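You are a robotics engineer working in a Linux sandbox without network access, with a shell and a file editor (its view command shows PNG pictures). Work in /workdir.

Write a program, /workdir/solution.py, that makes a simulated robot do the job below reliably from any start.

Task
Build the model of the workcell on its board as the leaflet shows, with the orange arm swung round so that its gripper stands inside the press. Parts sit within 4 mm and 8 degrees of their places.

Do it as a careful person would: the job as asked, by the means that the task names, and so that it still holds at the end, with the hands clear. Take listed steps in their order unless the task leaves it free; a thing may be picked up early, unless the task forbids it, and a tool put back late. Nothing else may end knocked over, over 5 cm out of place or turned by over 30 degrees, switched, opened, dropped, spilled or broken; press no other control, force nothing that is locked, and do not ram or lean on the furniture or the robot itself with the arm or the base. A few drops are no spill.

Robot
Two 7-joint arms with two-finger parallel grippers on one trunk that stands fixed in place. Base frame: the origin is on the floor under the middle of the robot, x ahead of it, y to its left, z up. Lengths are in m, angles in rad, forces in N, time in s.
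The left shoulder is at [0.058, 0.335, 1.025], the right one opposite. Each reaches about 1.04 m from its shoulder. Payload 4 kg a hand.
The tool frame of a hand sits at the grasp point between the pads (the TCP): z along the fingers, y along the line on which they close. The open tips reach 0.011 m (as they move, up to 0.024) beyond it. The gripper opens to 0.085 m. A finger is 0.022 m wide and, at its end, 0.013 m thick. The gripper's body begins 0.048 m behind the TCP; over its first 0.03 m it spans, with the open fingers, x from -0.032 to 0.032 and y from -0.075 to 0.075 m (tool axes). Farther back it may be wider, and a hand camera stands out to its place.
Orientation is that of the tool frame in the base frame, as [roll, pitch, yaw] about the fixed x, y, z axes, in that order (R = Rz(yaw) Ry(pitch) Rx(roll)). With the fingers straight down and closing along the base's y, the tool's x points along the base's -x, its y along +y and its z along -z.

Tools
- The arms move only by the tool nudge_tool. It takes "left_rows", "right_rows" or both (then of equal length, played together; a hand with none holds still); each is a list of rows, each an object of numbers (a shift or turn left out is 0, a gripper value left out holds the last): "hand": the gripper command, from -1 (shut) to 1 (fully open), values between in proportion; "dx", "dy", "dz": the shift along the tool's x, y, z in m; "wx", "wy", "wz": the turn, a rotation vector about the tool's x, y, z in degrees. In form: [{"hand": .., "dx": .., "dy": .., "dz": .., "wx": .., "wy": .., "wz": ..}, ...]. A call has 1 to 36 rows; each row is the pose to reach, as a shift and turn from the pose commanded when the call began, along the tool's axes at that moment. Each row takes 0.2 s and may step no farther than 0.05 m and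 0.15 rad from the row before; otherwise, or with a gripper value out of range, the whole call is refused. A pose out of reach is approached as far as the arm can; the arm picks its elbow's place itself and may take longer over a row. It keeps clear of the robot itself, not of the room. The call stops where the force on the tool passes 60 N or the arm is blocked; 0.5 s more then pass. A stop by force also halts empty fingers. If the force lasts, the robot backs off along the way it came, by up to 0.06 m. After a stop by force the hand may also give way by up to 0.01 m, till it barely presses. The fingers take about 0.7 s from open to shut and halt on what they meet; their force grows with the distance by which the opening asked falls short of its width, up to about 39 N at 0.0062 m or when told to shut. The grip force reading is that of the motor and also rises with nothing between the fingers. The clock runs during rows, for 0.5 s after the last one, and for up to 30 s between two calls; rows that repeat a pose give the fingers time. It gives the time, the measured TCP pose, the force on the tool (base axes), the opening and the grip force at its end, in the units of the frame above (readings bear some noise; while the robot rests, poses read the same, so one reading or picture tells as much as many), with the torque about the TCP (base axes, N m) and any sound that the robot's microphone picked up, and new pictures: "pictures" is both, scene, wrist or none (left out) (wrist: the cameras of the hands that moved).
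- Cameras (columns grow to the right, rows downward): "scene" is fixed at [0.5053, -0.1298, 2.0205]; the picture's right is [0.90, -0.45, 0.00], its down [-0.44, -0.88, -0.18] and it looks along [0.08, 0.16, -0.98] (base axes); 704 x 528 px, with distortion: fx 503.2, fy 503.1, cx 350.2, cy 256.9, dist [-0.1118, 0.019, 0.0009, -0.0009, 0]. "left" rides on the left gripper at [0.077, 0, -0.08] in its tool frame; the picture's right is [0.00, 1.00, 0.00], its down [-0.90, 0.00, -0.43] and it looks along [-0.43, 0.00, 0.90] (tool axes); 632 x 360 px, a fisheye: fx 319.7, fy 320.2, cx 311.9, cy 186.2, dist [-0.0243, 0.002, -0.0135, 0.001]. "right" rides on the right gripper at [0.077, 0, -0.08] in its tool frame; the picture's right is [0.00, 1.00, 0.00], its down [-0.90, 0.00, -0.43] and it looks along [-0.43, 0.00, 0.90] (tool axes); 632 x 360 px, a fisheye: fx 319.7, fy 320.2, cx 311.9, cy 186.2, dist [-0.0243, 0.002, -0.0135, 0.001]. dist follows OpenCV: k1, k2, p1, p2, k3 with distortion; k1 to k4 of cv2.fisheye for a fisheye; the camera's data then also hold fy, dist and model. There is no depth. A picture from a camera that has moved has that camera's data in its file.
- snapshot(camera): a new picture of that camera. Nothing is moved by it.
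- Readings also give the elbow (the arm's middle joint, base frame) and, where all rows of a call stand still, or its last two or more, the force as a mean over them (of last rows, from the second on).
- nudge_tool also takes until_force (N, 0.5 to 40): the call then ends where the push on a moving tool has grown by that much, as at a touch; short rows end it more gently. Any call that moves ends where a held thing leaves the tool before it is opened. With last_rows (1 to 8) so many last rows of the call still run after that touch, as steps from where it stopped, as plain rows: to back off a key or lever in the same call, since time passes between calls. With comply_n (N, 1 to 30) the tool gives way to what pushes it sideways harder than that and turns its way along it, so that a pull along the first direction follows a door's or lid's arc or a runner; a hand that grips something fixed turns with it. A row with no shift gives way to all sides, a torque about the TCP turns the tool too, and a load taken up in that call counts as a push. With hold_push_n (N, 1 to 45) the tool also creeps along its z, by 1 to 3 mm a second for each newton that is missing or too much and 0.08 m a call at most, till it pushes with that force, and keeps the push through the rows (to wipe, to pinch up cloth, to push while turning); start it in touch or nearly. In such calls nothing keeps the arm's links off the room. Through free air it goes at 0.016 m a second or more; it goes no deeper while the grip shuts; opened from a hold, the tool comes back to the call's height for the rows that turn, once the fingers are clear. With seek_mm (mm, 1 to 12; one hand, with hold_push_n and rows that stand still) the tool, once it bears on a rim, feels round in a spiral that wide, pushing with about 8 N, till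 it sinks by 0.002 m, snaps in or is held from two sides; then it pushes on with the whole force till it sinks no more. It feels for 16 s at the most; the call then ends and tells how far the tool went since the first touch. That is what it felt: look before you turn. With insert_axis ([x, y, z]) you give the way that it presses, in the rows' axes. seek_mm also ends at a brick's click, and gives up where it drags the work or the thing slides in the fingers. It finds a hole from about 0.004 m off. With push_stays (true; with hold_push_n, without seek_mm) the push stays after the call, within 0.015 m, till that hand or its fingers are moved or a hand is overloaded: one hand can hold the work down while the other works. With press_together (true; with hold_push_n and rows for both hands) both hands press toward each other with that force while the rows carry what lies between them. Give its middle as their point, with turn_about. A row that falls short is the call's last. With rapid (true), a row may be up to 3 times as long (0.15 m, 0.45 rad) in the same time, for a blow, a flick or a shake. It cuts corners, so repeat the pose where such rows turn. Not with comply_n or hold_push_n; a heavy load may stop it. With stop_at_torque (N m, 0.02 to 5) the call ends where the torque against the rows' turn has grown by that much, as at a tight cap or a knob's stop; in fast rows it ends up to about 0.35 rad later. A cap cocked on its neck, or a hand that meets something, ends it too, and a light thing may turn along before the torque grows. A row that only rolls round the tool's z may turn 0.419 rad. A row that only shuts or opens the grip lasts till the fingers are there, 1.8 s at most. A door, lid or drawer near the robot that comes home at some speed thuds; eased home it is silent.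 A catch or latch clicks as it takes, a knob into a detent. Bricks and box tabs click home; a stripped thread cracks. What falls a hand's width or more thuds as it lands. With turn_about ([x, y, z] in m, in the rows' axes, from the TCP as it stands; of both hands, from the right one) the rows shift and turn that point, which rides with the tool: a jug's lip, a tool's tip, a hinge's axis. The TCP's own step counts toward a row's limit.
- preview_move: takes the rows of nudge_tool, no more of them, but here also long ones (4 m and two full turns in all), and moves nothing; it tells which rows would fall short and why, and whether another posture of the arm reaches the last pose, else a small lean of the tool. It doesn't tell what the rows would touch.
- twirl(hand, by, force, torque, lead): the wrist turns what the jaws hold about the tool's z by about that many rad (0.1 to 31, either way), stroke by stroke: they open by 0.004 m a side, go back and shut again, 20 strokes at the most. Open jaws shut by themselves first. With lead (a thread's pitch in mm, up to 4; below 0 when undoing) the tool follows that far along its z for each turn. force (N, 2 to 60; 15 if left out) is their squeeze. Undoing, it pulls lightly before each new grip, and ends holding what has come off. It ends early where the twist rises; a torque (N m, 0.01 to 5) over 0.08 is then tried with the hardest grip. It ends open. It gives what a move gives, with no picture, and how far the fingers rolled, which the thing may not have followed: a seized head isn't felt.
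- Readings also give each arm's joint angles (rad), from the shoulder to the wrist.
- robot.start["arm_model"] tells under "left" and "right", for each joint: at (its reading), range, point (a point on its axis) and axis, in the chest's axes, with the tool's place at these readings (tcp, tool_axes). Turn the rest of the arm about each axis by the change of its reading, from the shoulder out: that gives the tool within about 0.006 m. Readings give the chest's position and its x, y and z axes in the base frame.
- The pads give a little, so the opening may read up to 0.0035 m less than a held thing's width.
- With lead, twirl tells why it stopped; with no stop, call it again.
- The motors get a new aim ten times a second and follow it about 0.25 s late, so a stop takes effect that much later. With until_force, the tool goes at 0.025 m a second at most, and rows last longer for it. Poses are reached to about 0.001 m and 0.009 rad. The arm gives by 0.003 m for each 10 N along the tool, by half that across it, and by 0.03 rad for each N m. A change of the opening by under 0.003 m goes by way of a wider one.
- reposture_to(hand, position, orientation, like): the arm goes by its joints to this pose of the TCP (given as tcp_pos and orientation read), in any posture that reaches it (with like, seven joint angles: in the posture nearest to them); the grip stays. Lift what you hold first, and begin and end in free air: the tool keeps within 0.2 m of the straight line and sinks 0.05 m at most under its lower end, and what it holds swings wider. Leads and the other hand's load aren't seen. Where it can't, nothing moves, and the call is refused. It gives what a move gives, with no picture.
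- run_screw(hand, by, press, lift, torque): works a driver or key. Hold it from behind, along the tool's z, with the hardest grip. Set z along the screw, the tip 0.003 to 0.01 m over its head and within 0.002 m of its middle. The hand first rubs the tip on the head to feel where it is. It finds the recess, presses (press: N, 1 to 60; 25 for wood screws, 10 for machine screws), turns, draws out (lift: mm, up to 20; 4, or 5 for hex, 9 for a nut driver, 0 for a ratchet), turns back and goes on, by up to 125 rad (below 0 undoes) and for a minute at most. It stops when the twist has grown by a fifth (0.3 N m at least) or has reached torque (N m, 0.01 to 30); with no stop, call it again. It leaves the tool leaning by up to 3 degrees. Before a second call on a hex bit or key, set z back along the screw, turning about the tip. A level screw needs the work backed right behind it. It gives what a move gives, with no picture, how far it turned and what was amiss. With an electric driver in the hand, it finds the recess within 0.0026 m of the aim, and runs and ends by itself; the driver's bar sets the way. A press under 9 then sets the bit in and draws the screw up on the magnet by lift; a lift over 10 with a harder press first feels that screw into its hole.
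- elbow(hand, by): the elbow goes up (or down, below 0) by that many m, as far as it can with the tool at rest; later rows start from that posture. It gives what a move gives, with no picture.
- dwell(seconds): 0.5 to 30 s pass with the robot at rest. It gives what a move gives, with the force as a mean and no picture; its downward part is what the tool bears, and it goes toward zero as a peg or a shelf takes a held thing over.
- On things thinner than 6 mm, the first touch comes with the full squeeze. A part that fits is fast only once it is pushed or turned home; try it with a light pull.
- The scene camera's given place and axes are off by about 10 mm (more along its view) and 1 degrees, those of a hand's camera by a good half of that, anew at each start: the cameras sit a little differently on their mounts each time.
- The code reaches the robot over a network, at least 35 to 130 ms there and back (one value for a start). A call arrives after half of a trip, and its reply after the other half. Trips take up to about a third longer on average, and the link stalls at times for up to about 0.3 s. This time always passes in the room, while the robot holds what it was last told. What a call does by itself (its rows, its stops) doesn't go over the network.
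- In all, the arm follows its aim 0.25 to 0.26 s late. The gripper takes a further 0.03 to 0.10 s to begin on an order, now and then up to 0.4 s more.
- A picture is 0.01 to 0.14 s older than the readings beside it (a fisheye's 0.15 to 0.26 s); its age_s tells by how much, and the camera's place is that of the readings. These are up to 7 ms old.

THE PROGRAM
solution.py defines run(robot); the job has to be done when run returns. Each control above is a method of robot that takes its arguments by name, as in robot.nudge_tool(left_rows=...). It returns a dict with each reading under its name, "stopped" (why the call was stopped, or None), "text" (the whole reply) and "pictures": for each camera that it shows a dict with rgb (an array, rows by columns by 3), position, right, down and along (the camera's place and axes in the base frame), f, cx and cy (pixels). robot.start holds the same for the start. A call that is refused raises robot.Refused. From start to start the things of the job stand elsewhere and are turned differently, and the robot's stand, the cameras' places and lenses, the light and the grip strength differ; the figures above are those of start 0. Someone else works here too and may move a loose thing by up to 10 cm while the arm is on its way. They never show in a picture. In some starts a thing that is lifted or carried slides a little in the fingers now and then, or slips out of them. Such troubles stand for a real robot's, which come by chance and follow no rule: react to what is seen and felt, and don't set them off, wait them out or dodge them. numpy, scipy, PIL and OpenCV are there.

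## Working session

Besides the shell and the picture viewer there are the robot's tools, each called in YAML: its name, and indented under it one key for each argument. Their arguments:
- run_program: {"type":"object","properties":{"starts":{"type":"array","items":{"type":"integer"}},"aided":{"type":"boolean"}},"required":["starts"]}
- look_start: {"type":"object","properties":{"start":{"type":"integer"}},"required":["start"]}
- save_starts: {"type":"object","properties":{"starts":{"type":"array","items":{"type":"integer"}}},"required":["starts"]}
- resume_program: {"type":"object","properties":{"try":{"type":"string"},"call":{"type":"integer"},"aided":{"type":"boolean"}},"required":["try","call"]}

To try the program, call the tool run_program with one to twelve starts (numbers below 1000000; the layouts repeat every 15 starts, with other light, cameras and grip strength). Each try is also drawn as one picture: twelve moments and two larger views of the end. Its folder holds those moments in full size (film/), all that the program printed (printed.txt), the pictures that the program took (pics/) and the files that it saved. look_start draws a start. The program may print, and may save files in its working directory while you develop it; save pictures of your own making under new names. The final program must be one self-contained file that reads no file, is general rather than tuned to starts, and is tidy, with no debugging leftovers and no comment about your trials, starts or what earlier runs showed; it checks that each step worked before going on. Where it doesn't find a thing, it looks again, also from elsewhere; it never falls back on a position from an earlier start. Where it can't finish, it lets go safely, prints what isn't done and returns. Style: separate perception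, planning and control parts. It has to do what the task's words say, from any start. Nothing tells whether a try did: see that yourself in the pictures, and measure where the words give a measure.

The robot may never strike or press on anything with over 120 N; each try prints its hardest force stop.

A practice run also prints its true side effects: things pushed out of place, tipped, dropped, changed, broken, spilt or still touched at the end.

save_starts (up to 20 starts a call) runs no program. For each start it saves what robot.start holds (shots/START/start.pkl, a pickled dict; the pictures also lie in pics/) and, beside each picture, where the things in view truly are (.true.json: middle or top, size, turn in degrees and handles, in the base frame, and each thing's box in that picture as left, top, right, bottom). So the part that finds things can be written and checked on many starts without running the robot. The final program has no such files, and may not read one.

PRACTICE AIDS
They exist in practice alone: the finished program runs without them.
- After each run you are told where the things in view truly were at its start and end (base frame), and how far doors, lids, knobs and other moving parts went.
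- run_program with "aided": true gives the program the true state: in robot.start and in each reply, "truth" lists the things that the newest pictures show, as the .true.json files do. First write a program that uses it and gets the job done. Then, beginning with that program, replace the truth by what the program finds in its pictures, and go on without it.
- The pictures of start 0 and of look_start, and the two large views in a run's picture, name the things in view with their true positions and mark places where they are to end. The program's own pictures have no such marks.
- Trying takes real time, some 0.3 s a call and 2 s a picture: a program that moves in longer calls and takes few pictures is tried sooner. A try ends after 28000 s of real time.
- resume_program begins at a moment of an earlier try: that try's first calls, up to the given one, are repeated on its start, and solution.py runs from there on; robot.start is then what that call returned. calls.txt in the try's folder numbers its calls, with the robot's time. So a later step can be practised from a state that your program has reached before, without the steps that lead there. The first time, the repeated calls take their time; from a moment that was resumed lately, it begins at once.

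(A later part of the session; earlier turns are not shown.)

```bash
cd /workdir && cat src/28_scene.py
```

```text
def like(name, pose, other):
    """Of the poses that come to the same for a symmetric part, the one whose turn is nearest to another's."""
    period = PERIODS[kind_of(name)]
    return pose @ frame(yaw=period * np.round(wrap(yaw_of(other) - yaw_of(pose)) / period))


def best_views(views, shape, pose, others, count):
    """The views that show most of a shape, and from nearest."""
    points = apply(pose, shape.face_points[::20])
    return sorted(views, key=lambda view: np.linalg.norm(view.pose[:3, 3] - points.mean(0))
                  + view.hidden(points, others).mean())[:count]


def locate(view, shape, pose, holder, others):
    """The pose of a part that another hand holds, which may sag or have turned in that hand's grip."""
    turns = [np.zeros(3), *np.radians(5) * np.vstack([np.eye(3), -np.eye(3)])]
    starts = [moved(pose, np.r_[0, 0, 0, holder[:3, :3] @ turn], holder[:3, 3]) for turn in turns]
    fits = [fit_pose([view], shape, start, slack(1.5, 1.5), others, (10, 6, 4, 2, 2)) for start in starts]
    best = max(fits, key=lambda fit: fit.support - 0.08 * (fit is not fits[0]))
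    return best.pose if best.support > 0.45 else pose


def right_way_up(views, pose, others):
    """Tells the cabinet's top from its bottom by the seams and handles of its doors, which lie toward the top."""
    shape, height = SHAPES["cabinet"], 0.003 * pose[2, 2]
    zs, ys = np.mgrid[-17:17.1, -8:8.1:0.5] * MM
    for view in views:
        facing = unit(apply(inverse(pose), view.pose[:3, 3]) - shape.middle)[0]
        points = apply(pose, shape.middle + np.dstack([np.full_like(ys, np.sign(facing) * shape.high[0]), ys, zs]))
        if abs(facing) > 0.35 and not view.hidden(points[::4, ::8].reshape(-1, 3), others).any():
            height += (view.colours(points)[..., 0].std(1) * np.sign(zs[:, 0])).mean()
    return pose if height >= 0 else pose @ moved(np.eye(4), np.r_[0, 0, 0, np.pi, 0, 0], shape.middle)


class Scene:
    """What is known of the bench: the poses of the board and of the things that have been found."""

    def __init__(self, board):
        self.poses, self.fitted, self.held, self.spots = {"board": board}, set(), None, []
        self.table, self.board_seen = board[2, 3] - BOARD_THICKNESS * MM, board

    def things(self, *left_out):
        """Shapes and poses of the things that can hide others."""
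        return [(shape_of(name), pose) for name, pose in self.poses.items() if name not in ("board", *left_out)]

    def outward(self):
        """The level direction from the press to the pedestal. The orange arm points against it."""
        return unit((self.poses["pedestal"] - self.poses["press"])[:3, 3] * [1, 1, 0])

    def goal(self, name):
        """Where a part belongs on the part that bears it."""
        joint = JOINTS[name]
        goal = self.poses[joint.base] @ frame(np.array(joint.place) * MM)
        if name in SAGS:
            x, y, _ = self.outward()
            goal = turned(goal, np.degrees(np.arctan2(y, x)) - yaw_of(goal), goal[:3, 3])
        return goal

    def nearest_goal(self, name, pose):
        return like(name, self.goal(name), pose)

    def on_board(self, points):
        board = SHAPES["board"]
        return (np.abs(apply(inverse(self.poses["board"]), points)[..., :2]) < board.high[:2]).all(-1)

    @staticmethod
    def laid_down(name, pose, height):
        """The steady pose of a part on a level at some height that is most like the given pose."""
        shape = shape_of(name)
        rest = max(shape.rests, key=lambda rest: rest[2, :3] @ pose[2, :3])
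        tilt = Rotation.align_vectors([UP], [pose[:3, :3] @ rest[2, :3]])[0].as_rotvec()
        level = moved(pose, np.r_[0, 0, 0, tilt], apply(pose, shape.middle))
        return shifted(level, UP * (height - apply(level, shape.corners)[:, 2].min()))

    def settled(self, name, pose):
        """The pose in which a part rests on the table or the board, if there is one close to the given pose."""
        shape = shape_of(name)
        for height in (self.table, self.poses["board"][2, 3]):
            laid = self.laid_down(name, pose, height)
            drop, tilt = apply(laid - pose, shape.middle)[2], np.linalg.norm(step_between(pose, laid)[3:])
            if abs(drop) < 4 * MM and tilt < 0.05 + 1.3 * MM / shape.radius:
                return laid
        return pose

    def _has_room(self, name, pose, give=0.0):
        """Whether a thing could be there: borne by the table or by another thing, and not sunk into one."""
        shape = shape_of(name)
        points = apply(pose, (shape.face_points - 1.5 * MM * shape.face_normals)[::5])
        if "leaflet" in self.poses and name != "leaflet":
            local, leaflet = apply(inverse(self.poses["leaflet"]), points.mean(0)), SHAPES["leaflet"]
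            if abs(local[0]) < leaflet.high[0] and local[1] > leaflet.low[1]:
                return False
        depths = np.min([points[:, 2] - self.table] + [
            other.depth(apply(inverse(place), points))
            for other, place in [*self.things(name), (SHAPES["board"], self.poses["board"])]
            if np.linalg.norm(apply(place, other.middle) - points.mean(0)) < other.radius + shape.radius], axis=0)
        return depths.min() < 9 * MM + give and (depths < -give).mean() < 0.1

    def _guesses(self, name, relief, way):
        """The best (score, pose) matches of a thing's stencils for one way of being on the bench."""
        kind, guesses = kind_of(name), []
        levels = [self.table] + [self.poses["board"][2, 3]] * (way != STANDING)
        if way == PERCHED:
            levels = [apply(self.poses[other], shape_of(other).corners)[:, 2].max()
                      for other in ("conveyor", "vat", "crown") if other in self.poses and other != name]
        for stencil, level in itertools.product(stencils(kind, way), levels):
            step = np.clip(np.degrees((6 if way == LEANING else 4) * MM / stencil.radius), 3, 10)
            yaws = np.arange(0, 360 if tilt_of(stencil.rest) else PERIODS[kind], step)
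            found = relief.search(stencil, [level], yaws, colour=0.7)
            guesses += itertools.islice((guess for guess in found if self._has_room(name, guess[1])), 3)
        return sorted(guesses, key=lambda guess: -guess[0])[:25 if way == LEANING else 10]

    def find(self, name, relief, ways=(STANDING,)):
        """Searches a patch for a thing in one way of being there after the other, till it shows clearly.

        If it has been sighted already, that pose takes part as a guess and all the ways are tried."""
        shape, others, sighted, found = shape_of(name), self.things(name), self.poses.pop(name, None), []
        for way in ways:
            guesses = self._guesses(name, relief, way)
            if sighted is not None and way == ways[0]:
                guesses.append((max([0] + [score for score, _ in guesses]), sighted))
            stiffness = slack([4, 4, 0.3], [0.05, 0.05, 6]) if way == STANDING else slack([4, 4, 3], [4, 4, 6])
            for score, pose in guesses:
                views = best_views(relief.views, shape, pose, (), 4)
                fit = fit_pose(views, shape, pose, stiffness, others, (7, 5) * (way == LEANING) + (4, 3, 2, 2))
                merit = fit.support * min(1, 0.3 + colour_share(views, shape, fit.pose, others), fit.count / 100)
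                fit.pose = self.settled(name, fit.pose)
                if merit > (0.3 if name == "leaflet" else 0.5) and self._has_room(name, fit.pose, 1.5 * MM):
                    found.append((score + merit * (name != "leaflet"), merit, fit))
            if sighted is None and any(merit > 0.75 for _, merit, _ in found):
                break
        if found:
            place = apply(max(found, key=lambda entry: entry[0])[2].pose, shape.middle)
            rivals = [fit for *_, fit in found if np.linalg.norm(apply(fit.pose, shape.middle) - place) < 0.02]
            pose = max(rivals, key=lambda fit: fit.evidence).pose
            if name == "cabinet":
                pose = right_way_up(relief.views, pose, others)
            self.poses[name] = like(name, pose, self.poses["board"])
        return bool(found)

    def at_goal(self, name, place):
        """Whether a place is so near to a part's goal that the part may have got in there."""
        ready = JOINTS[name].base in (*self.fitted, "board") and (name not in SAGS or "press" in self.poses)
        return ready and np.linalg.norm(self.goal(name)[:2, 3] - place[:2]) < 0.03 + shape_of(name).radius

    def find_all(self, views):
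        """Searches the whole bench for the things that are still missing. Gives the names of those not found."""
        if "leaflet" not in self.poses:
            self.find("leaflet", Relief(views, BENCH[0, :2], BENCH[1, :2] + [0.1, 0], 0.25, 4 * MM))
        relief = Relief(views, *BENCH[:, :2], 0.11)
        missing = [name for name in JOINTS if name not in self.poses and not self.find(name, relief)]
        parts = self.things("leaflet")
        self.spots = [np.r_[apply(pose, shape.middle)[:2], self.table] for shape, pose in parts]
        corners = np.vstack([apply(pose, shape.corners) for shape, pose in [*parts, (SHAPES["board"], self.poses["board"])]])
        self.extent = corners[:, :2].min(0) + 0.02, corners[:, :2].max(0) - 0.02
        fences = ["right fence", "left fence"]
        if all(name in self.poses and name not in self.fitted for name in fences):
            self.poses.update(zip(fences, sorted((self.poses[name] for name in fences), key=lambda pose: pose[1, 3])))
        return missing

    def steady(self, view, load=()):
        """Corrects a view's pose by where it shows the board, which is loose and may have been pushed a little.

        False if the board does not show."""
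        others, fits = self.things() + list(load), []
        for x, y in sorted(itertools.product(range(-8, 9, 4), repeat=2), key=np.linalg.norm):
            start = shifted(self.board_seen, [x * MM, y * MM, 0])
            fits.append(fit_pose([view], SHAPES["board"], start, slack(1.8, [0.2, 0.2, 0.4]), others, (6, 4, 2, 2)))
            if fits[-1].support > 0.84 or fits[-1].count < 60:
                break
        fit = max(fits, key=lambda fit: fit.support)
        if fit.support <= 0.5 or fit.count <= 60:
            return False
        view.pose = self.poses["board"] @ inverse(fit.pose) @ view.pose
        if np.linalg.norm((fit.pose - self.board_seen)[:2, 3]) > 3.5 * MM and fit.count > 200:
            self.note_board(fit.pose)
        return True

    def note_board(self, pose):
        self.board_seen = frame([*pose[:2, 3], self.board_seen[2, 3]], yaw_of(pose))

    def catch_up(self):
        """Moves the board, and all that is on it, to where it was last seen."""
        motion = self.board_seen @ inverse(self.poses["board"])
        riders = [name for name, pose in self.poses.items() if self.on_board(pose[:3, 3])]
        self.poses.update({name: motion @ self.poses[name] for name in riders})

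    def refit(self, name, views, stiffness, reaches, load=()):
        return fit_pose(views, shape_of(name), self.poses[name], stiffness, self.things(name) + list(load), reaches)

    def check(self, name, views, load=()):
        """Measures a part at its goal, where it may also sit high or askew. True if it is well seated."""
        shape, joint, others = shape_of(name), JOINTS[name], self.things(name) + list(load)
        seat = self.nearest_goal(name, self.poses.pop(name, self.poses["board"]))
        self.fitted.discard(name)
        seat = seat @ SAGS.get(name, np.eye(4))
        stiffness = slack([1.5, 1.5, 1], [0.5, 1, 2], seat[:3, :3]) if name in SAGS else slack([1.5, 1.5, 0.5], [0.2, 0.2, 2])
        best = fit_pose(views, shape, seat, stiffness, others, (6, 4, 2, 2))
        if best.support < 0.85:
            starts = [seat @ frame(UP * joint.depth * MM)]
            for axis, corner in itertools.product((0, 1), (shape.low, shape.high)):
                edge = np.eye(3)[axis] * corner[axis]
                tilt = np.cross(UP, unit(edge)) * min(joint.depth * MM / (shape.high - shape.low)[axis], 0.25)
                starts += [seat @ moved(np.eye(4), np.r_[unit(edge) * -slip * MM, tilt * share], edge)
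                           for slip, share in ((0, 0.5), (0, 1), (5, 1), (8, 1.4))]
            fits = [fit_pose(views, shape, start, slack(3, 2.5), others, (8, 5, 3, 2, 2)) for start in starts]
            askew = max(fits, key=lambda fit: fit.found.sum())
            if askew.support > best.support + 0.15 / np.sqrt(len(views)) and askew.count > 0.7 * best.count:
                best = askew
        if best.support > 0.4 and best.support * colour_share(views, shape, best.pose, others) > 0.27:
            self.poses[name], step = best.pose, step_between(seat, best.pose)
            if np.linalg.norm(step[:3]) < 3.2 * MM and np.linalg.norm(step[3:]) < np.radians(5):
                self.fitted.add(name)
        return name in self.fitted

    def unsettled(self, views):
        """The fitted parts that the views do not show where they were. A part that bears a good one is good."""
        names, bearers = [], set()
        for name in [name for name in reversed(JOINTS) if name in self.fitted]:
            shape, pose, others = shape_of(name), self.poses[name], self.things(name)
            fit = fit_pose(best_views(views, shape, pose, others, 3), shape, pose, slack(1, 1), others, (4, 2, 2))
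            if name in bearers or fit.support > 0.45 or fit.count < 50:
                bearers.add(JOINTS[name].base)
            else:
                names.insert(0, name)
        return names

    def gone(self, view, load=()):
        """The loose parts that the view should show well, but does not."""
        names = []
        for name in set(self.poses) & set(JOINTS) - self.fitted:
            points = apply(self.poses[name], shape_of(name).face_points[::20])
            others = self.things(name) + list(load)
            if np.linalg.norm(points.mean(0) - view.pose[:3, 3]) < 0.35 and view.hidden(points, others).mean() < 0.4:
                fit = self.refit(name, [view], slack([2, 2, 0.5], [0.1, 0.1, 2]), (5, 3, 2), load)
                colour = colour_share([view], shape_of(name), fit.pose, others)
                if fit.count > 20 and fit.support < 0.4 and colour < 0.3:
                    names.append(name)
        return names


class Load:
    """A part between the fingers, kept as its pose in the frame of the hand's camera.

    The edges in the first picture serve as marks, by which later pictures show whether the part has slid."""

    def __init__(self, name, view, expected, twist, stiffness, others):
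        """The more the closing pads have had to twist the part, the farther it may have slid along them."""
        self.name, self.shape = name, shape_of(name)
        along, count = unit(np.cross(UP, view.tool[:3, 1])), 4 + int(abs(twist) / 12)
        fits = [fit_pose([view], self.shape, shifted(expected, along * number * 2.5 * MM), stiffness, others)
                for number in range(-count, count + 1)]
        best = max(fits, key=lambda fit: fit.support - abs((fit.pose - expected)[:3, 3] @ along) * 250 / (10 + abs(twist)))
        self.place = inverse(view.pose) @ best.pose
        edges = edges_of(view, self.shape, best.pose, others, lone=False)
        offsets, weights = edges.match(2)
        ranges = np.linalg.norm(edges.points - view.pose[:3, 3], axis=1)
        marks = edges.points + edges.sideways * (offsets * ranges / view.focal[0])[:, None]
        keep = weights > 0.25
        self.marks = apply(inverse(best.pose), marks[keep])
        self.sideways, self.telling = edges.sideways[keep] @ best.pose[:3, :3], np.abs(edges.across[keep, 1]) > 0.5

    def seen_from(self, camera):
        return camera @ self.place

    def shows_peg(self, view):
        """Whether a peg fills the part's socket. Past a peg that has missed, the orange arm shows through it."""
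        pose = self.seen_from(view.pose)
        hole = apply(pose, [(x * MM, y * MM, 0) for x in range(-3, 4) for y in (-2, 0, 2)])
        rim = apply(pose, [(x * MM, y * MM, self.shape.high[2]) for x in (-7, 7) for y in (-3, 0, 3)])
        hole = hole[~view.hidden(hole, [(self.shape, pose)])]
        return len(hole) > 0 and view.colours(hole)[:, 1].mean() < view.colours(rim)[:, 1].mean() + 0.05

    def _slides(self, view, xs, zs, turns):
        """Poses that the part may have slid to, and the stiffness of a fit that lets it slide."""
        pose, axes = self.seen_from(view.pose), view.tool[:3, :3]
        starts = [moved(pose, np.r_[axes @ [x * MM, 0, z * MM], axes[:, 1] * np.radians(turn)], view.tool[:3, 3])
                  for x, z, turn in itertools.product(xs, zs, turns)]
        return starts, slack([3, 0.3, 3], [0.3, 3, 0.3], axes)

    def _marks(self, views, pose):
        return [Edges(view, apply(pose, self.marks), self.sideways @ pose[:3, :3].T, 1.0) for view in views]

    def _kept(self, views):
        """The fit of the marks if the part has not moved."""
        pose = self.seen_from(views[0].pose)
        return fit_edges(functools.partial(self._marks, views), pose, pose, slack(0.15, 0.1), (2, 2))

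    def unmoved(self, view):
        return self._kept([view]).found[self.telling].sum() > 0.75 * self.telling.sum()

    def follow(self, view, *more):
        """Takes note if the part has slid or turned between the pads. False if the marks do not show any more.

        More views, before other backgrounds, keep edges behind the part from passing for its own.
        Another light moves the marks on rounded edges by a pixel or two, which is no slide."""
        views = [view, *more]
        for other in more:
            other.pose = view.pose
        kept, marks_at = self._kept(views), functools.partial(self._marks, views)
        starts, stiffness = self._slides(view, (0, -5, 5), (0, 4, 8, 12), (0, -4, 4, -8, 8, -13, 13, -19, 19))
        slid = max((fit_edges(marks_at, start, start, stiffness, (8, 5, 3, 2, 2)) for start in starts),
                   key=lambda fit: fit.found.sum() / len(views) - 100 * np.linalg.norm((fit.pose - kept.pose)[:3, 3]))
        slid = fit_edges(marks_at, slid.pose, kept.pose, stiffness / 9, (2, 2, 2))
        before, after = marks_at(kept.pose)[0], marks_at(slid.pose)[0]
        shifts = np.abs(((after.pixels - before.pixels) * before.across).sum(1))
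        gain = (slid.found.sum() - kept.found.sum()) / len(views)
        if gain > 0.2 * self.telling.sum() + 3 and (shifts > 2.5).mean() > 0.1:
            self.place = inverse(view.pose) @ slid.pose
        return max(kept.support, slid.support) > 0.4

    def follow_from_aside(self, view, aside, others):
        """The same for a flat part, which its own hand sees edge-on, by a view from the other hand."""
        starts, stiffness = self._slides(view, (0,), (0, 6, 12), (0, -6, 6, -13, 13, -20, 20))
        best = fit_pose([aside], self.shape, starts[0], stiffness, others, (3, 2, 2))
        if best.support < 0.7:
            starts += [starts[0] @ frame((x * MM, 0, 0)) for x in (-24, -16, -8, 8, 16, 24)]
            fits = [fit_pose([aside], self.shape, start, stiffness, others, (8, 5, 3, 2, 2)) for start in starts]
            best = max([best, *fits], key=lambda fit: fit.found.sum())
        if best.support > 0.4:
            self.place = inverse(view.pose) @ best.pose
        return best.support > 0.4
```

```bash
cd /workdir && sed -n 1,290p src/30_plan.py
```

```text
# ======================================================================================
# Planning
# ======================================================================================

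SIDES = ("left", "right")
SHOULDERS = {"left": np.array([0.059, 0.335, 1.025]), "right": np.array([0.059, -0.335, 1.025])}
UPPER_ARM, LOWER_ARM, HAND, REACH = 0.422, 0.3147, 0.3095, 0.731
WIDEST, CAMERA = 0.085, (0.077, 0, -0.08)


@dataclass
class Pinch:
    """Where pads can bear on a part (mm): their line of closing, the width, and how far the tips pass the spots.

    A shallow bite may fall short by some more, so that a leaning finger's corner stays clear.
    Where little stands out to be gripped, the hand may grope farther, till it touches."""
    axis: int
    width: float
    spots: list
    bite: float
    cost: float = 0.0
    short: int = 4
    grope: float = 0.0


def around(*spots):
    """The spots, mirrored in x and y."""
    return sorted({(x, y, spot[2]) for spot in spots for x, y in both(*spot[:2])})


PINCHES = {
    "conveyor": [Pinch(0, 41.6, [(0, 0, 44)], 14), Pinch(0, 41.6, around((0, 25, 44)), 14, 1.5),
                 Pinch(2, 49.6, around((5, 18, 24.8)), 10, 2), Pinch(2, 53.3, around((5, 48, 26.6)), 10, 3),
                 Pinch(0, 42, around((0, 25, 1.5)), 10, 3)],
    "vat": [Pinch(0, 49.8, [(0, 0, 72)], 14), Pinch(1, 59.6, [(0, 0, 72)], 14, 0.3),
            Pinch(0, 49.8, [(0, 0, 55)], 14, 1), Pinch(1, 59.6, [(0, 0, 55)], 14, 1.3),
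            Pinch(0, 49.8, [(0, 0, 25)], 14, 2), Pinch(1, 59.6, [(0, 0, 25)], 14, 2.3)],
    "press": [Pinch(0, 43.2, [(0, 0, 63.5)], 5.5), Pinch(0, 48, around((0, 31, 100)), 14, 1.5),
              Pinch(0, 49.6, around((0, 18, 42), (0, 0, 42)), 12, 1), Pinch(1, 71.7, [(0, 0, 42)], 12, 2),
              Pinch(1, 70, around((20, 0, 90)), 10, 2)],
    "fence": [Pinch(1, 4, around((aside, 0, z)), 12, (aside / 40) ** 2 + (88 - z) / 50)
              for aside in (0, 15, 30) for z in (88, 78)]
    + [Pinch(2, 16, around((0, 7, 8), (20, 7, 8)), 4.5, 1, 12, grope=3)],
    "pedestal": [Pinch(axis, 43.8, [(0, 0, z)], 5.5, cost) for axis in (0, 1) for z, cost in ((16.5, 0), (6, 2))],
    "arm": [Pinch(1, 17.5, [(-11, 0, 50)], 5.5)] + [Pinch(axis, 37.8, [(0, 0, 15)], 6, 2) for axis in (0, 1)],
    "forearm": [Pinch(1, 19.3, [(0, 0, 9)], 6), Pinch(1, 14.3, [(-28, 0, 8)], 5, 1.5),
                Pinch(1, 14.3, [(-48, 0, 6.5)], 5, 3), Pinch(2, 13.6, [(-48, 0, 6.8)], 5, 2)],
    "gripper": [Pinch(1, 17.5, [(0, 0, 8)], 5), Pinch(1, 35.3, [(-55, 0, 4.5)], 3, 2.5, 8),
                Pinch(2, 10.6, [(-55, y, 5.3) for y in (-5, 5)], 9, 2)],
    "crown": [Pinch(0, 53.8, [(0, 0, 11)], 7), Pinch(0, 53.8, around((0, 20, 11)), 7, 2),
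              Pinch(2, 19.6, around((18, 0, 9.8), (18, 25, 9.8)), 12, 3)],
    "cabinet": [Pinch(0, 23.6, [(0, 0, 26)], 11), Pinch(1, 51.5, [(0, 0, 26)], 11, 0.5),
                Pinch(1, 51.5, around((4, 0, 14), (4, 0, 26)), 8, 2, 0), Pinch(2, 39.5, around((4, 12, 20)), 8, 3, 0)]}


@dataclass
class Grip:
    """A way to hold a part: the tool's pose in the part's frame."""
    pose: np.ndarray
    spot: np.ndarray
    width: float
    cost: float
    grope: float


@dataclass
class Transfer:
    """One carry: to the part's place if it is final, else to a spot to stand on or to the hand of an onward carry.

    The hand comes at a twist to the part, which the closing pads then take out."""
    name: str
    side: str
    grip: Grip
    opening: float
    goal: np.ndarray
    start: np.ndarray = None
    twist: float = 0.0
    final: bool = False
    onward: "Transfer" = None

    def aligned(self, pose):
        """The part's pose once the pads have closed on it."""
        return turned(pose, self.twist, apply(pose, self.grip.spot))


@dataclass
class Drag:
    """A pull of a part across the bench under the fingertips, from a tool pose through some shifts."""
    side: str
    tool: np.ndarray
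    shifts: np.ndarray
    gap = 0.02


def in_boxes(points, boxes, margin=0.0):
    """For each box, whether any of the points lies in it or within a margin (mm) of it."""
    margin = np.asarray(margin) * MM
    return ((points[:, None] > boxes[:, 0] - margin) & (points[:, None] < boxes[:, 1] + margin)).all(2).any(0)


@functools.cache
def grips(kind):
    """All grips at which the shut hand touches the part with its pads, and with nothing else."""
    shape, found = SHAPES[kind], []
    for pinch in PINCHES[kind]:
        width, closing = pinch.width * MM, np.eye(3)[pinch.axis]
        boxes, shorts = hand_boxes(width), range(0, 1 + pinch.short * (pinch.bite < 10), 2)
        for spot, angle in itertools.product(np.array(pinch.spots) * MM, np.radians(np.arange(0, 360, 5))):
            fingers = spin(closing * angle) @ np.roll(closing, 1)
            for line, short in itertools.product((closing, -closing), shorts):
                pose = frame(spot + fingers * ((pinch.bite - short) * MM - fingertip(width)),
                             rotation=np.c_[np.cross(line, fingers), line, fingers])
                if (not in_boxes(apply(inverse(pose), shape.face_points), boxes, -0.8).any()
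                        and in_boxes(apply(inverse(pose), shape.points), boxes[:2], [-1.5, 1.5, -2.5]).all()):
                    found.append(Grip(pose, spot, width, pinch.cost + short / pinch.bite, pinch.grope * MM))
    return found


@functools.cache
def hand_points(gap):
    """Points all over the hand, in its tool frame."""
    points = []
    for number, (low, high) in enumerate(hand_boxes(gap)):
        counts = np.ceil((high - low) / ((5 if number < 2 else 9) * MM)).astype(int) + 1
        cells = np.indices(counts).reshape(3, -1).T
        points.append(low + (high - low) * cells[((cells == 0) | (cells == counts - 1)).any(1)] / (counts - 1))
    return np.vstack(points)


def excess(value, easy, limit):
    """A cost that is 0 up to an easy value, 1 at the limit and infinite beyond it."""
    share = np.maximum((value - easy) / (limit - easy), 0)
    return np.where(share > 1, np.inf, share ** 2)


def strain(side, tools):
    """A cost for how near an arm with its elbow up comes to its limits at each of some tool poses."""
    def angle(a, b):
        return np.degrees(np.arccos(np.clip((a * b).sum(-1), -1, 1)))

    camera, closing, fingers, places = np.moveaxis(tools[..., :3, :], -1, 0)
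    reach = places - HAND * fingers - SHOULDERS[side]
    length, along = np.linalg.norm(reach, axis=-1), unit(reach)
    across = unit(np.cross(UP, along))
    bend = np.arccos(np.minimum((length ** 2 + LOWER_ARM ** 2 - UPPER_ARM ** 2) / (2 * length * LOWER_ARM), 1))
    lower_arm = along * np.cos(bend)[..., None] + np.cross(across, along) * np.sin(bend)[..., None]
    hinge, flex, lean = unit(np.cross(lower_arm, fingers)), angle(lower_arm, fingers), angle(fingers, -UP)
    return (excess(length, 0.70, REACH) + excess(angle(across, hinge), 70, 110) + excess(flex, 35, 12)
            + excess(flex, 100, 113) + excess(angle(-hinge, closing), 110, 155)
            + excess(angle(closing, -np.eye(3)[1]), 100, 140) + 2.5 * excess(lean, 0, 78)
            + excess(angle(camera, UP), 90, 135))


def within_reach(side, tool):
    """The tool pose, drawn level toward the shoulder if it is too far out."""
    reach = tool[:3, 3] - HAND * tool[:3, 2] - SHOULDERS[side]
    room = np.sqrt(max(REACH ** 2 - reach[2] ** 2, 0.1))
    return shifted(tool, np.r_[unit(reach[:2]) * min(room - np.linalg.norm(reach[:2]), 0), 0])


def way_back(tools):
    """The direction in which the hand leaves a part."""
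    return unit(0.4 * UP - tools[..., :3, 2])


def backed_off(tool, shape, pose):
    """The tool pose, drawn back till the fingertips are clear of a part."""
    tips, way = apply(tool, [0, 0, fingertip(0)]), way_back(tool)
    return shifted(tool, way * max(((apply(pose, shape.corners) - tips) @ way).max() + 15 * MM, 45 * MM))


def drawn_back(tool, distance):
    return shifted(tool, -distance * tool[:3, 2])


def release_gap(grip):
    return min(grip.width + 13 * MM, WIDEST)


def taking_gap(grip):
    return min(grip.width + 22 * MM, WIDEST)


def cheapest(bounds, cost_of):
    """The least of some results (cost, ...) that are slow to work out, given a lower bound for each cost."""
    best = (np.inf,)
    for index in np.argsort(bounds):
        if bounds[index] >= best[0]:
            break
        best = min(best, cost_of(index), key=lambda result: result[0])
    return best


def shortest_way(step_cost, end_cost, limit):
    """The cost and the cells of the cheapest way over a grid from (0, 0) to an end, if it is below a limit."""
    queue, seen, step_cost = [(0.0, False, [(0, 0)])], set(), functools.cache(step_cost)
    while queue and queue[0][0] < limit and step_cost((0, 0)) < np.inf:
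        total, arrived, way = heapq.heappop(queue)
        if arrived:
            return total, way
        if way[-1] not in seen:
            seen.add(way[-1])
            heapq.heappush(queue, (total + end_cost(way[-1]), True, way))
            for i, j in itertools.product((-1, 0, 1), repeat=2):
                cell = (way[-1][0] + i, way[-1][1] + j)
                if cell not in seen:
                    heapq.heappush(queue, (total + step_cost(cell) * np.hypot(i, j), False, way + [cell]))
    return limit, None


class HeightMap:
    """The top of some things over a grid."""

    CELL = 2 * MM

    def __init__(self, things, floor=0.0):
        points = np.vstack([np.zeros((1, 3)) + [*BENCH[:, :2].mean(0), floor]]
                           + [apply(pose, shape.points) for shape, pose in things])
        self.origin = points[:, :2].min(0) - 20 * self.CELL
        cells = np.round((points[:, :2] - self.origin) / self.CELL).astype(int)
        self.heights, self.grown = np.full(cells.max(0) + 20, floor, np.float32), {}
        np.maximum.at(self.heights, tuple(cells.T), points[:, 2])

    def lack(self, points, margin, headroom=None):
        """How far the points would have to rise to keep a margin (mm) from the things."""
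        if margin not in self.grown:
            size = 2 * round(margin * MM / self.CELL) + 1
            self.grown[margin] = cv2.dilate(self.heights, cv2.getStructuringElement(cv2.MORPH_ELLIPSE, (size, size)))
        i, j = np.clip(((points[:, :2] - self.origin) / self.CELL + 0.5).astype(int), 0, np.array(self.heights.shape) - 1).T
        return (self.grown[margin][i, j] - points[:, 2]).max() + (margin if headroom is None else headroom) * MM


def blend(start, heading, end, count):
    """Tool poses on the line from one to another, the heading going on from the given one."""
    first, first_swing = heading_and_swing(start)
    last, last_swing = heading_and_swing(end)
    ends = [np.r_[start[:3, 3], heading + wrap(first - heading), first_swing], np.r_[end[:3, 3], last, last_swing]]
    return [frame(row[:3], rotation=attitude(row[3], row[4:])) for row in np.linspace(*ends, count + 1)]


def obstacles(scene):
    """The top of all that is on the bench. While a part is missing, it might be anywhere."""
    unknown = max([2 * shape_of(name).radius for name in JOINTS if name not in scene.poses and name != scene.held],
                  default=0)
    return HeightMap(scene.things() + [(SHAPES["board"], scene.poses["board"])], scene.table + min(unknown, 0.13))


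def route(scene, side, start, heading, end, points):
    """Legs of tool poses that go up, across and down, as low as is clear for points that ride with the tool."""
    turn = abs(heading_and_swing(end)[0] - heading) + np.degrees(np.linalg.norm(start[:3, 2] - end[:3, 2]))
    count = int(max(np.linalg.norm(end[:3, 3] - start[:3, 3]) / 0.015, turn / 4)) + 1
    across = [within_reach(side, pose) for pose in blend(start, heading, end, count)]
    if scene:
        things = obstacles(scene)
        for _ in range(3):
            height = max(pose[2, 3] + things.lack(apply(pose, points), 20) for pose in across)
            across = [within_reach(side, shifted(pose, UP * max(height - pose[2, 3], 0))) for pose in across]

    def upright(tool, top):
        return [within_reach(side, shifted(tool, UP * rise)) for rise in np.linspace(0, top[2, 3] - tool[2, 3], 8)[1:-1]]

    legs = [[start, *upright(start, across[0]), across[0]], across, [across[-1], *upright(end, across[-1])[::-1], end]]
    return [leg for leg in legs if leg is across or np.linalg.norm(leg[0] - leg[-1]) > MM]


def lookout(scene, side, mount, target, distance, heading=0, lean=25):
    """A free tool pose from which the hand's camera looks at a point, as nearly as the arm reaches."""
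    rotation = leaning(heading, lean)
    tool = within_reach(side, frame(target - rotation @ (mount[:3, 3] + mount[:3, 2] * distance), rotation=rotation))
    rise = obstacles(scene).lack(apply(tool, hand_points(WIDEST)), 20) if scene else 0
    return within_reach(side, shifted(tool, UP * max(rise, 0)))


class Options:
    """The ways to take a part, or to put it down, by arm, grip and variant: lower bounds, and costs on demand."""

    def __init__(self, bounds, result):
        self.bounds = bounds.min(2)
        self.best = functools.cache(
            lambda arm, number: cheapest(bounds[arm, number], functools.partial(result, arm, number)))


class Planner:
    """Chooses how to carry one part: straight to its place, by way of a spot to stand on, or from hand to hand."""

    REGRIP, FLIP, HANDOVER = 4.0, 8.0, 10.0
    TURNS = np.array([frame(rotation=turn) for turn in Rotation.random(6000, 0).as_matrix()])
```

```bash
cd /workdir && sed -n 291,560p src/30_plan.py
```

```text
    def __init__(self, scene, name, barred=()):
        self.scene, self.name, self.kind, self.shape = scene, name, kind_of(name), shape_of(name)
        base = JOINTS[name].base
        self.base = [(shape_of(base), scene.poses[base])] * (base != "board")
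        self.floor = HeightMap([(SHAPES["board"], scene.poses["board"])], scene.table)
        self.clutter = HeightMap(scene.things(name, base))
        self.grips = grips(self.kind)
        self.grip_poses = np.array([grip.pose for grip in self.grips])
        self.grip_costs = np.tile([grip.cost for grip in self.grips], (2, 1))
        for old in barred:
            self.grip_costs[SIDES.index(old.side)] += 3 * (np.abs(self.grip_poses - old.grip.pose).max((1, 2)) < 0.1)

    def _crowding(self, points):
        if self.floor.lack(points, 4, 1.2) > 0:
            return np.inf
        tiers = ((20, 20, 0), (14, 14, 0.2), (10, 10, 0.6), (7, 7, 1.5), (4, 1.5, 4))
        return next((cost for *margins, cost in tiers if self.clutter.lack(points, *margins) <= 0), np.inf)

    def _access(self, side, grip, opening, pose, outline):
        """The cost of the hand's way in to a part, or out from it."""
        tool = pose @ grip.pose
        back = backed_off(tool, self.shape, pose)
        if np.linalg.norm(within_reach(side, back) - back) > 3 * MM:
            return np.inf
        points = apply(tool, hand_points(round(opening, 3)))
        points = np.vstack([points + (back - tool)[:3, 3] * share for share in (0, 0.4, 1)])
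        if outline.lack(points, 4, 1.5) > 0:
            return np.inf
        return self._crowding(np.vstack([points, apply(tool, hand_points(round(grip.width, 3)))]))

    def _strains(self, tools):
        """Costs by arm for tool poses near the table, where the pads should close about level."""
        corners = np.array([corner for low, high in hand_boxes(0.04) for corner in itertools.product(*zip(low, high))])
        lowest = (tools[..., 2, :3] @ corners.T).min(-1) + tools[..., 2, 3]
        costs = np.where(lowest > self.scene.table - 3 * MM, excess(np.abs(tools[..., 2, 1]), 0.1, 0.6), np.inf)
        return np.array([costs + strain(side, tools) for side in SIDES])

    def _picks(self, start, most_twist=0):
        """The Options to take the part from a pose."""
        outline = functools.cache(lambda: HeightMap([(self.shape, start), *self.base]))
        spots = apply(start, [grip.spot for grip in self.grips])
        twists = np.arange(-most_twist, most_twist + 1, 10)
        tools = np.array([frame(yaw=twist) @ start for twist in twists]) @ self.grip_poses[:, None]
        tools[..., :3, 3] += spots[:, None] - np.stack([apply(frame(yaw=twist), spots) for twist in twists], 1)
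        bounds = self._strains(tools) + self.grip_costs[..., None] + np.abs(twists) / (25 if self.kind == "fence" else 8)

        def result(arm, number, variant):
            grip, twist, cost = self.grips[number], twists[variant], bounds[arm, number, variant]
            poses = [turned(start, twist * share, spots[number]) for share in (0.5, 1)]
            if twist:
                cost += self._crowding(np.vstack([apply(pose, self.shape.edge_points) for pose in poses]) + 4 * MM * UP)
            openings = np.minimum(np.array([taking_gap(grip), release_gap(grip)]) + abs(twist) * MM, WIDEST)
            return cheapest([cost, cost + 0.5], lambda k: (
                cost + 0.5 * k + self._access(SIDES[arm], grip, openings[k], poses[1], outline()),
                dict(start=start, twist=twist, opening=openings[k])))

        return Options(bounds, result)

    def _places(self, goals):
        """The Options to put the part in one of some (pose, cost, is final) goals."""
        poses, costs, finals = map(np.array, zip(*goals))
        outline = functools.cache(lambda variant: HeightMap([(self.shape, poses[variant]), *self.base]))
        bounds = self._strains(poses @ self.grip_poses[:, None]) + costs
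        if self.name == "gripper":  # It is fitted by sight through its socket, so the camera has to be above that.
            bounds[:, np.outer(unit((self.grip_poses @ [*CAMERA, 1])[:, :3])[:, 2] < 0.94, finals)] = np.inf

        def result(arm, number, variant):
            grip = self.grips[number]
            access = self._access(SIDES[arm], grip, release_gap(grip), poses[variant], outline(variant))
            return bounds[arm, number, variant] + access, dict(goal=poses[variant], final=finals[variant])

        return Options(bounds, result)

    def _single_handed(self, picks, places):
        """The cost and the Transfer of the best carry by one hand."""
        def carry(index):
            arm, number = divmod(index, len(self.grips))
            pick = picks.best(arm, number)
            place = places.best(arm, number) if pick[0] < np.inf else pick
            if place[0] == np.inf:
                return place
            return pick[0] + place[0], Transfer(self.name, SIDES[arm], self.grips[number], **pick[1], **place[1])

        return cheapest((picks.bounds + places.bounds).ravel(), carry)

    def _assorted(self, options, arm):
        """Some of an arm's options whose grips differ well from each other, as (grip, cost, details)."""
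        found = []
        for number in np.argsort(options.bounds[arm])[:np.isfinite(options.bounds[arm]).sum()]:
            differences = np.abs(self.grip_poses[found] - self.grip_poses[number]) * [1, 1, 1, 20]
            if (differences.max((1, 2)) > 0.2).all() and options.best(arm, number)[0] < np.inf:
                found.append(number)
        return [(self.grips[number], *options.best(arm, number)) for number in found]

    def _meeting(self, arm, giving, taking):
        """The cost and the pose in which an arm best holds the part up for the other hand."""
        boxes = np.vstack([hand_boxes(taking.width), hand_boxes(taking_gap(taking))])
        boxes[:, 0, 2] -= 0.03
        giver = np.vstack([hand_points(round(gap, 3)) for gap in (giving.width, release_gap(giving))])
        if in_boxes(apply(inverse(taking.pose) @ giving.pose, giver), boxes, 7).any():
            return (np.inf,)
        poses = self.TURNS @ frame(-(giving.spot + taking.spot) / 2)
        poses = poses[poses[:, 1, :3] @ unit((giving.pose - taking.pose)[:3, 2]) * (2 * arm - 1) > 0.85]
        points = np.vstack([self.shape.edge_points, apply(giving.pose, giver), apply(taking.pose, hand_points(WIDEST))])

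        def cost_of(poses):
            return sum(strain(SIDES[hand], poses @ drawn_back(grip.pose, back)) / 4
                       for hand, grip in ((arm, giving), (1 - arm, taking)) for back in (0, 0.1))

        def at(aside):
            there = poses + frame([*self.scene.poses["board"][:2, 3] + [0, aside], self.scene.table + 0.1]) - np.eye(4)
            pose = there[cost_of(there).argmin()]
            rise = max(heights.lack(apply(pose, points), 30) for heights in (self.floor, self.clutter))
            pose = shifted(pose, UP * max(rise, 0))
            return cost_of(pose) + 5 * (pose[2, 3] - self.scene.table), pose

        return min(map(at, (-0.3, -0.2, -0.1)), key=lambda result: result[0])

    def _two_handed(self, picks, places):
        """The cost and the Transfer of the best carry with a handover."""
        pairs = [(arm, pick, place) for arm in range(2)
                 for pick, place in itertools.product(self._assorted(picks, arm), self._assorted(places, 1 - arm))
                 if -0.8 < pick[0].pose[:3, 2] @ place[0].pose[:3, 2] < 0.3]
        bounds = [self.HANDOVER + pick[1] + place[1] + place[0].cost for _, pick, place in pairs]

        def carry(index):
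            arm, (giving, _, pick), (taking, _, place) = pairs[index]
            cost, *pose = self._meeting(arm, giving, taking)
            onward = Transfer(self.name, SIDES[1 - arm], taking, taking_gap(taking), **place)
            return bounds[index] + cost, pose and Transfer(self.name, SIDES[arm], giving, goal=pose[0], onward=onward, **pick)

        return cheapest(bounds, carry)

    def _stages(self, spots=None):
        """Poses in which the part can be stood; unless told where, on the board's middle or where parts have stood."""
        board, stages, things = self.scene.poses["board"], [], HeightMap(self.scene.things(self.name))
        if spots is None:
            spots = [*apply(board, [(x * MM, 30 * MM, 0) for x in (-30, 20, 70)]), *self.scene.spots]
        for spot, yaw in itertools.product(spots, yaw_of(board) + np.arange(0, 360, 30)):
            pose = frame(spot, yaw) @ frame(-self.shape.middle * [1, 1, 0])
            points = apply(pose, self.shape.edge_points)
            feet = apply(inverse(board), points[points[:, 2] < spot[2] + MM] - 2 * MM * UP)
            flat = (SHAPES["board"].depth(feet) < 0).all() or spot[2] < board[2, 3] - 5 * MM
            if flat and things.lack(points, 14) < 0 and self.floor.lack(points, 10, 0) < MM:
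                stages.append(pose)
        return stages

    def put_back(self, transfer):
        """A pose in which a held part can be put down with the grip that it is in; by choice, where it was."""
        def cost_of(pose):
            return (self._strains(pose @ transfer.grip.pose)[SIDES.index(transfer.side)]
                    + np.linalg.norm(step_between(transfer.goal, pose))
                    + self._access(transfer.side, transfer.grip, release_gap(transfer.grip), pose,
                                   HeightMap([(self.shape, pose)])))

        start = transfer.goal if transfer.start is None else transfer.aligned(transfer.start)
        if transfer.start is not None and not self.scene.at_goal(self.name, start[:3, 3]):
            return start
        return min([start, *self._stages()], key=lambda pose: 99 if pose is start else cost_of(pose))

    def _turning(self, pose):
        return np.linalg.norm(step_between(self.scene.poses[self.name], pose)[3:]) / 1.5

    def transfer(self):
        """The first carry of the cheapest way to the part's place, or None."""
        start, goal = self.scene.poses[self.name], self.scene.goal(self.name)
        finals = [goal @ frame(yaw=turn) for turn in range(0, 360, PERIODS[self.kind])]
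        goals = [(pose, self._turning(pose) + self.FLIP * (number > 0 and tilt_of(start) < 10), True)
                 for number, pose in enumerate(finals)]
        most_twist = 0 if self.scene.on_board(start[:3, 3]) else 20
        if self.kind == "fence":
            most_twist *= 3 * (tilt_of(start) < 10)
        picks, places = self._picks(start, most_twist), self._places(goals)
        best = self._single_handed(picks, places)
        if best[0] > 2 * self.REGRIP:
            stages = [(stage, self.REGRIP + self._turning(stage) + self._single_handed(self._picks(stage), places)[0])
                      for stage in self._stages() if np.linalg.norm(stage - start) > 0.03]
            places = self._places(goals + [(stage, cost, False) for stage, cost in stages if cost < np.inf])
            best = self._single_handed(picks, places)
        if best[0] > 2 * self.HANDOVER:
            best = min(best, self._two_handed(picks, places), key=lambda result: result[0])
        self.cost = best[0]
        return best[1] if best[0] < np.inf else None

    def aside(self, place):
        """A carry to a free spot of the table, well away from a place, or None."""
        low, high = self.scene.extent
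        spots = np.mgrid[low[0]:high[0]:0.05, low[1]:high[1]:0.05, :1].reshape(3, -1).T + self.scene.table * UP
        stages = self._stages(spots[np.abs(np.linalg.norm(spots - place, axis=1) - 0.22) < 0.06])
        if not stages:
            return None
        picks = self._picks(self.scene.poses[self.name])
        places = self._places([(stage, self._turning(stage), False) for stage in stages])
        best = self._single_handed(picks, places)
        best = best if best[0] < np.inf else self._two_handed(picks, places)
        self.cost = best[0]
        return best[1] if best[0] < np.inf else None

    def _ease(self, pose):
        """The cost of the easiest grip on the part in a pose on the table, which has to be free there."""
        (low, high), middle = self.scene.extent, apply(pose, self.shape.middle)[:2]
        if (middle != middle.clip(low, high)).any() or self._crowding(apply(pose, self.shape.points) + 2 * MM * UP):
            return np.inf
        picks = self._picks(pose)
        return cheapest(picks.bounds.ravel(), lambda index: picks.best(*divmod(index, len(self.grips))))[0]

    def drag(self, cell=0.01):
        """A Drag to where the part is easy to grip, or None."""
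        start = self.scene.poses[self.name]
        top, lying = HeightMap([(self.shape, start)]), self.scene.laid_down(self.name, start, self.scene.table)
        outline = np.maximum(apply(start, self.shape.edge_points[::4]), [-9, -9, self.scene.table]) + 4 * MM * UP
        core = outline + unit(outline.mean(0) - outline) * [1, 1, 0] * 9 * MM

        @functools.cache
        def end_cost(place):
            eligible = np.abs(place).max() > 3 and not np.mod(place, 3).any()
            return self._ease(shifted(lying, np.r_[place, 0] * cell)) if eligible else np.inf

        @functools.cache
        def rubbing(place):
            meets = [max(heights.lack(points + np.r_[place, 0] * cell, margin, 0) for heights in (self.floor, self.clutter))
                     for points, margin in ((core, 0), (outline, 4))]
            return np.inf if meets[0] > 0 else 4 if meets[1] > 0 else 1

        def step_cost(side, tool, hand, place):
            shift, cost = np.r_[place, 0] * cell, rubbing(place)
            cost += strain(side, shifted(tool, shift)) if cost < np.inf else 0
            return (cost + self._crowding(hand + shift + 2 * MM * UP)) / 20 if cost < np.inf else cost

        self.cost, best = 20, None
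        shares = np.array([(x, 0, z) for x in (0, -0.2, 0.2) for z in (0.1, -0.1, 0.3, -0.3)])
        spots = apply(start, self.shape.middle + shares * (self.shape.high - self.shape.low))
        for spot, lean, heading, side in itertools.product(spots, (0, 15, 22, 30, 38, 46, 55), (0, -25, 25), SIDES):
            tool = drawn_back(frame(spot, rotation=leaning(heading, lean)), fingertip(Drag.gap))
            tool = shifted(tool, UP * top.lack(apply(tool, hand_points(Drag.gap)), 0))
            hand = apply(tool, hand_points(Drag.gap))
            cost, way = shortest_way(functools.partial(step_cost, side, tool, hand), end_cost, self.cost - 0.5)
            if way:
                self.cost, best = cost, Drag(side, tool, np.c_[way, np.zeros(len(way))] * cell)
        return best


def clearance(scene, name):
    """A carry that takes a loose neighbour away from a part that is hemmed in, or from its place; or None."""
    shape = shape_of(name)
    points = KDTree(np.vstack([apply(pose, shape.points)[:, :2] for pose in (scene.poses[name], scene.goal(name))]))
    gaps = {other: points.query(apply(scene.poses[other], shape_of(other).points)[:, :2])[0].min()
            for other in JOINTS if other != name and other not in scene.fitted}
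    neighbours, bare = [other for other in sorted(gaps, key=gaps.get) if gaps[other] < 0.07], copy.copy(scene)
    bare.poses = {other: pose for other, pose in scene.poses.items() if other not in neighbours}
    if not neighbours or not Planner(bare, name).transfer():
        return None
    place = apply(scene.poses[name], shape.middle)
    return next(filter(None, (Planner(scene, other).aside(place) for other in neighbours)), None)
```

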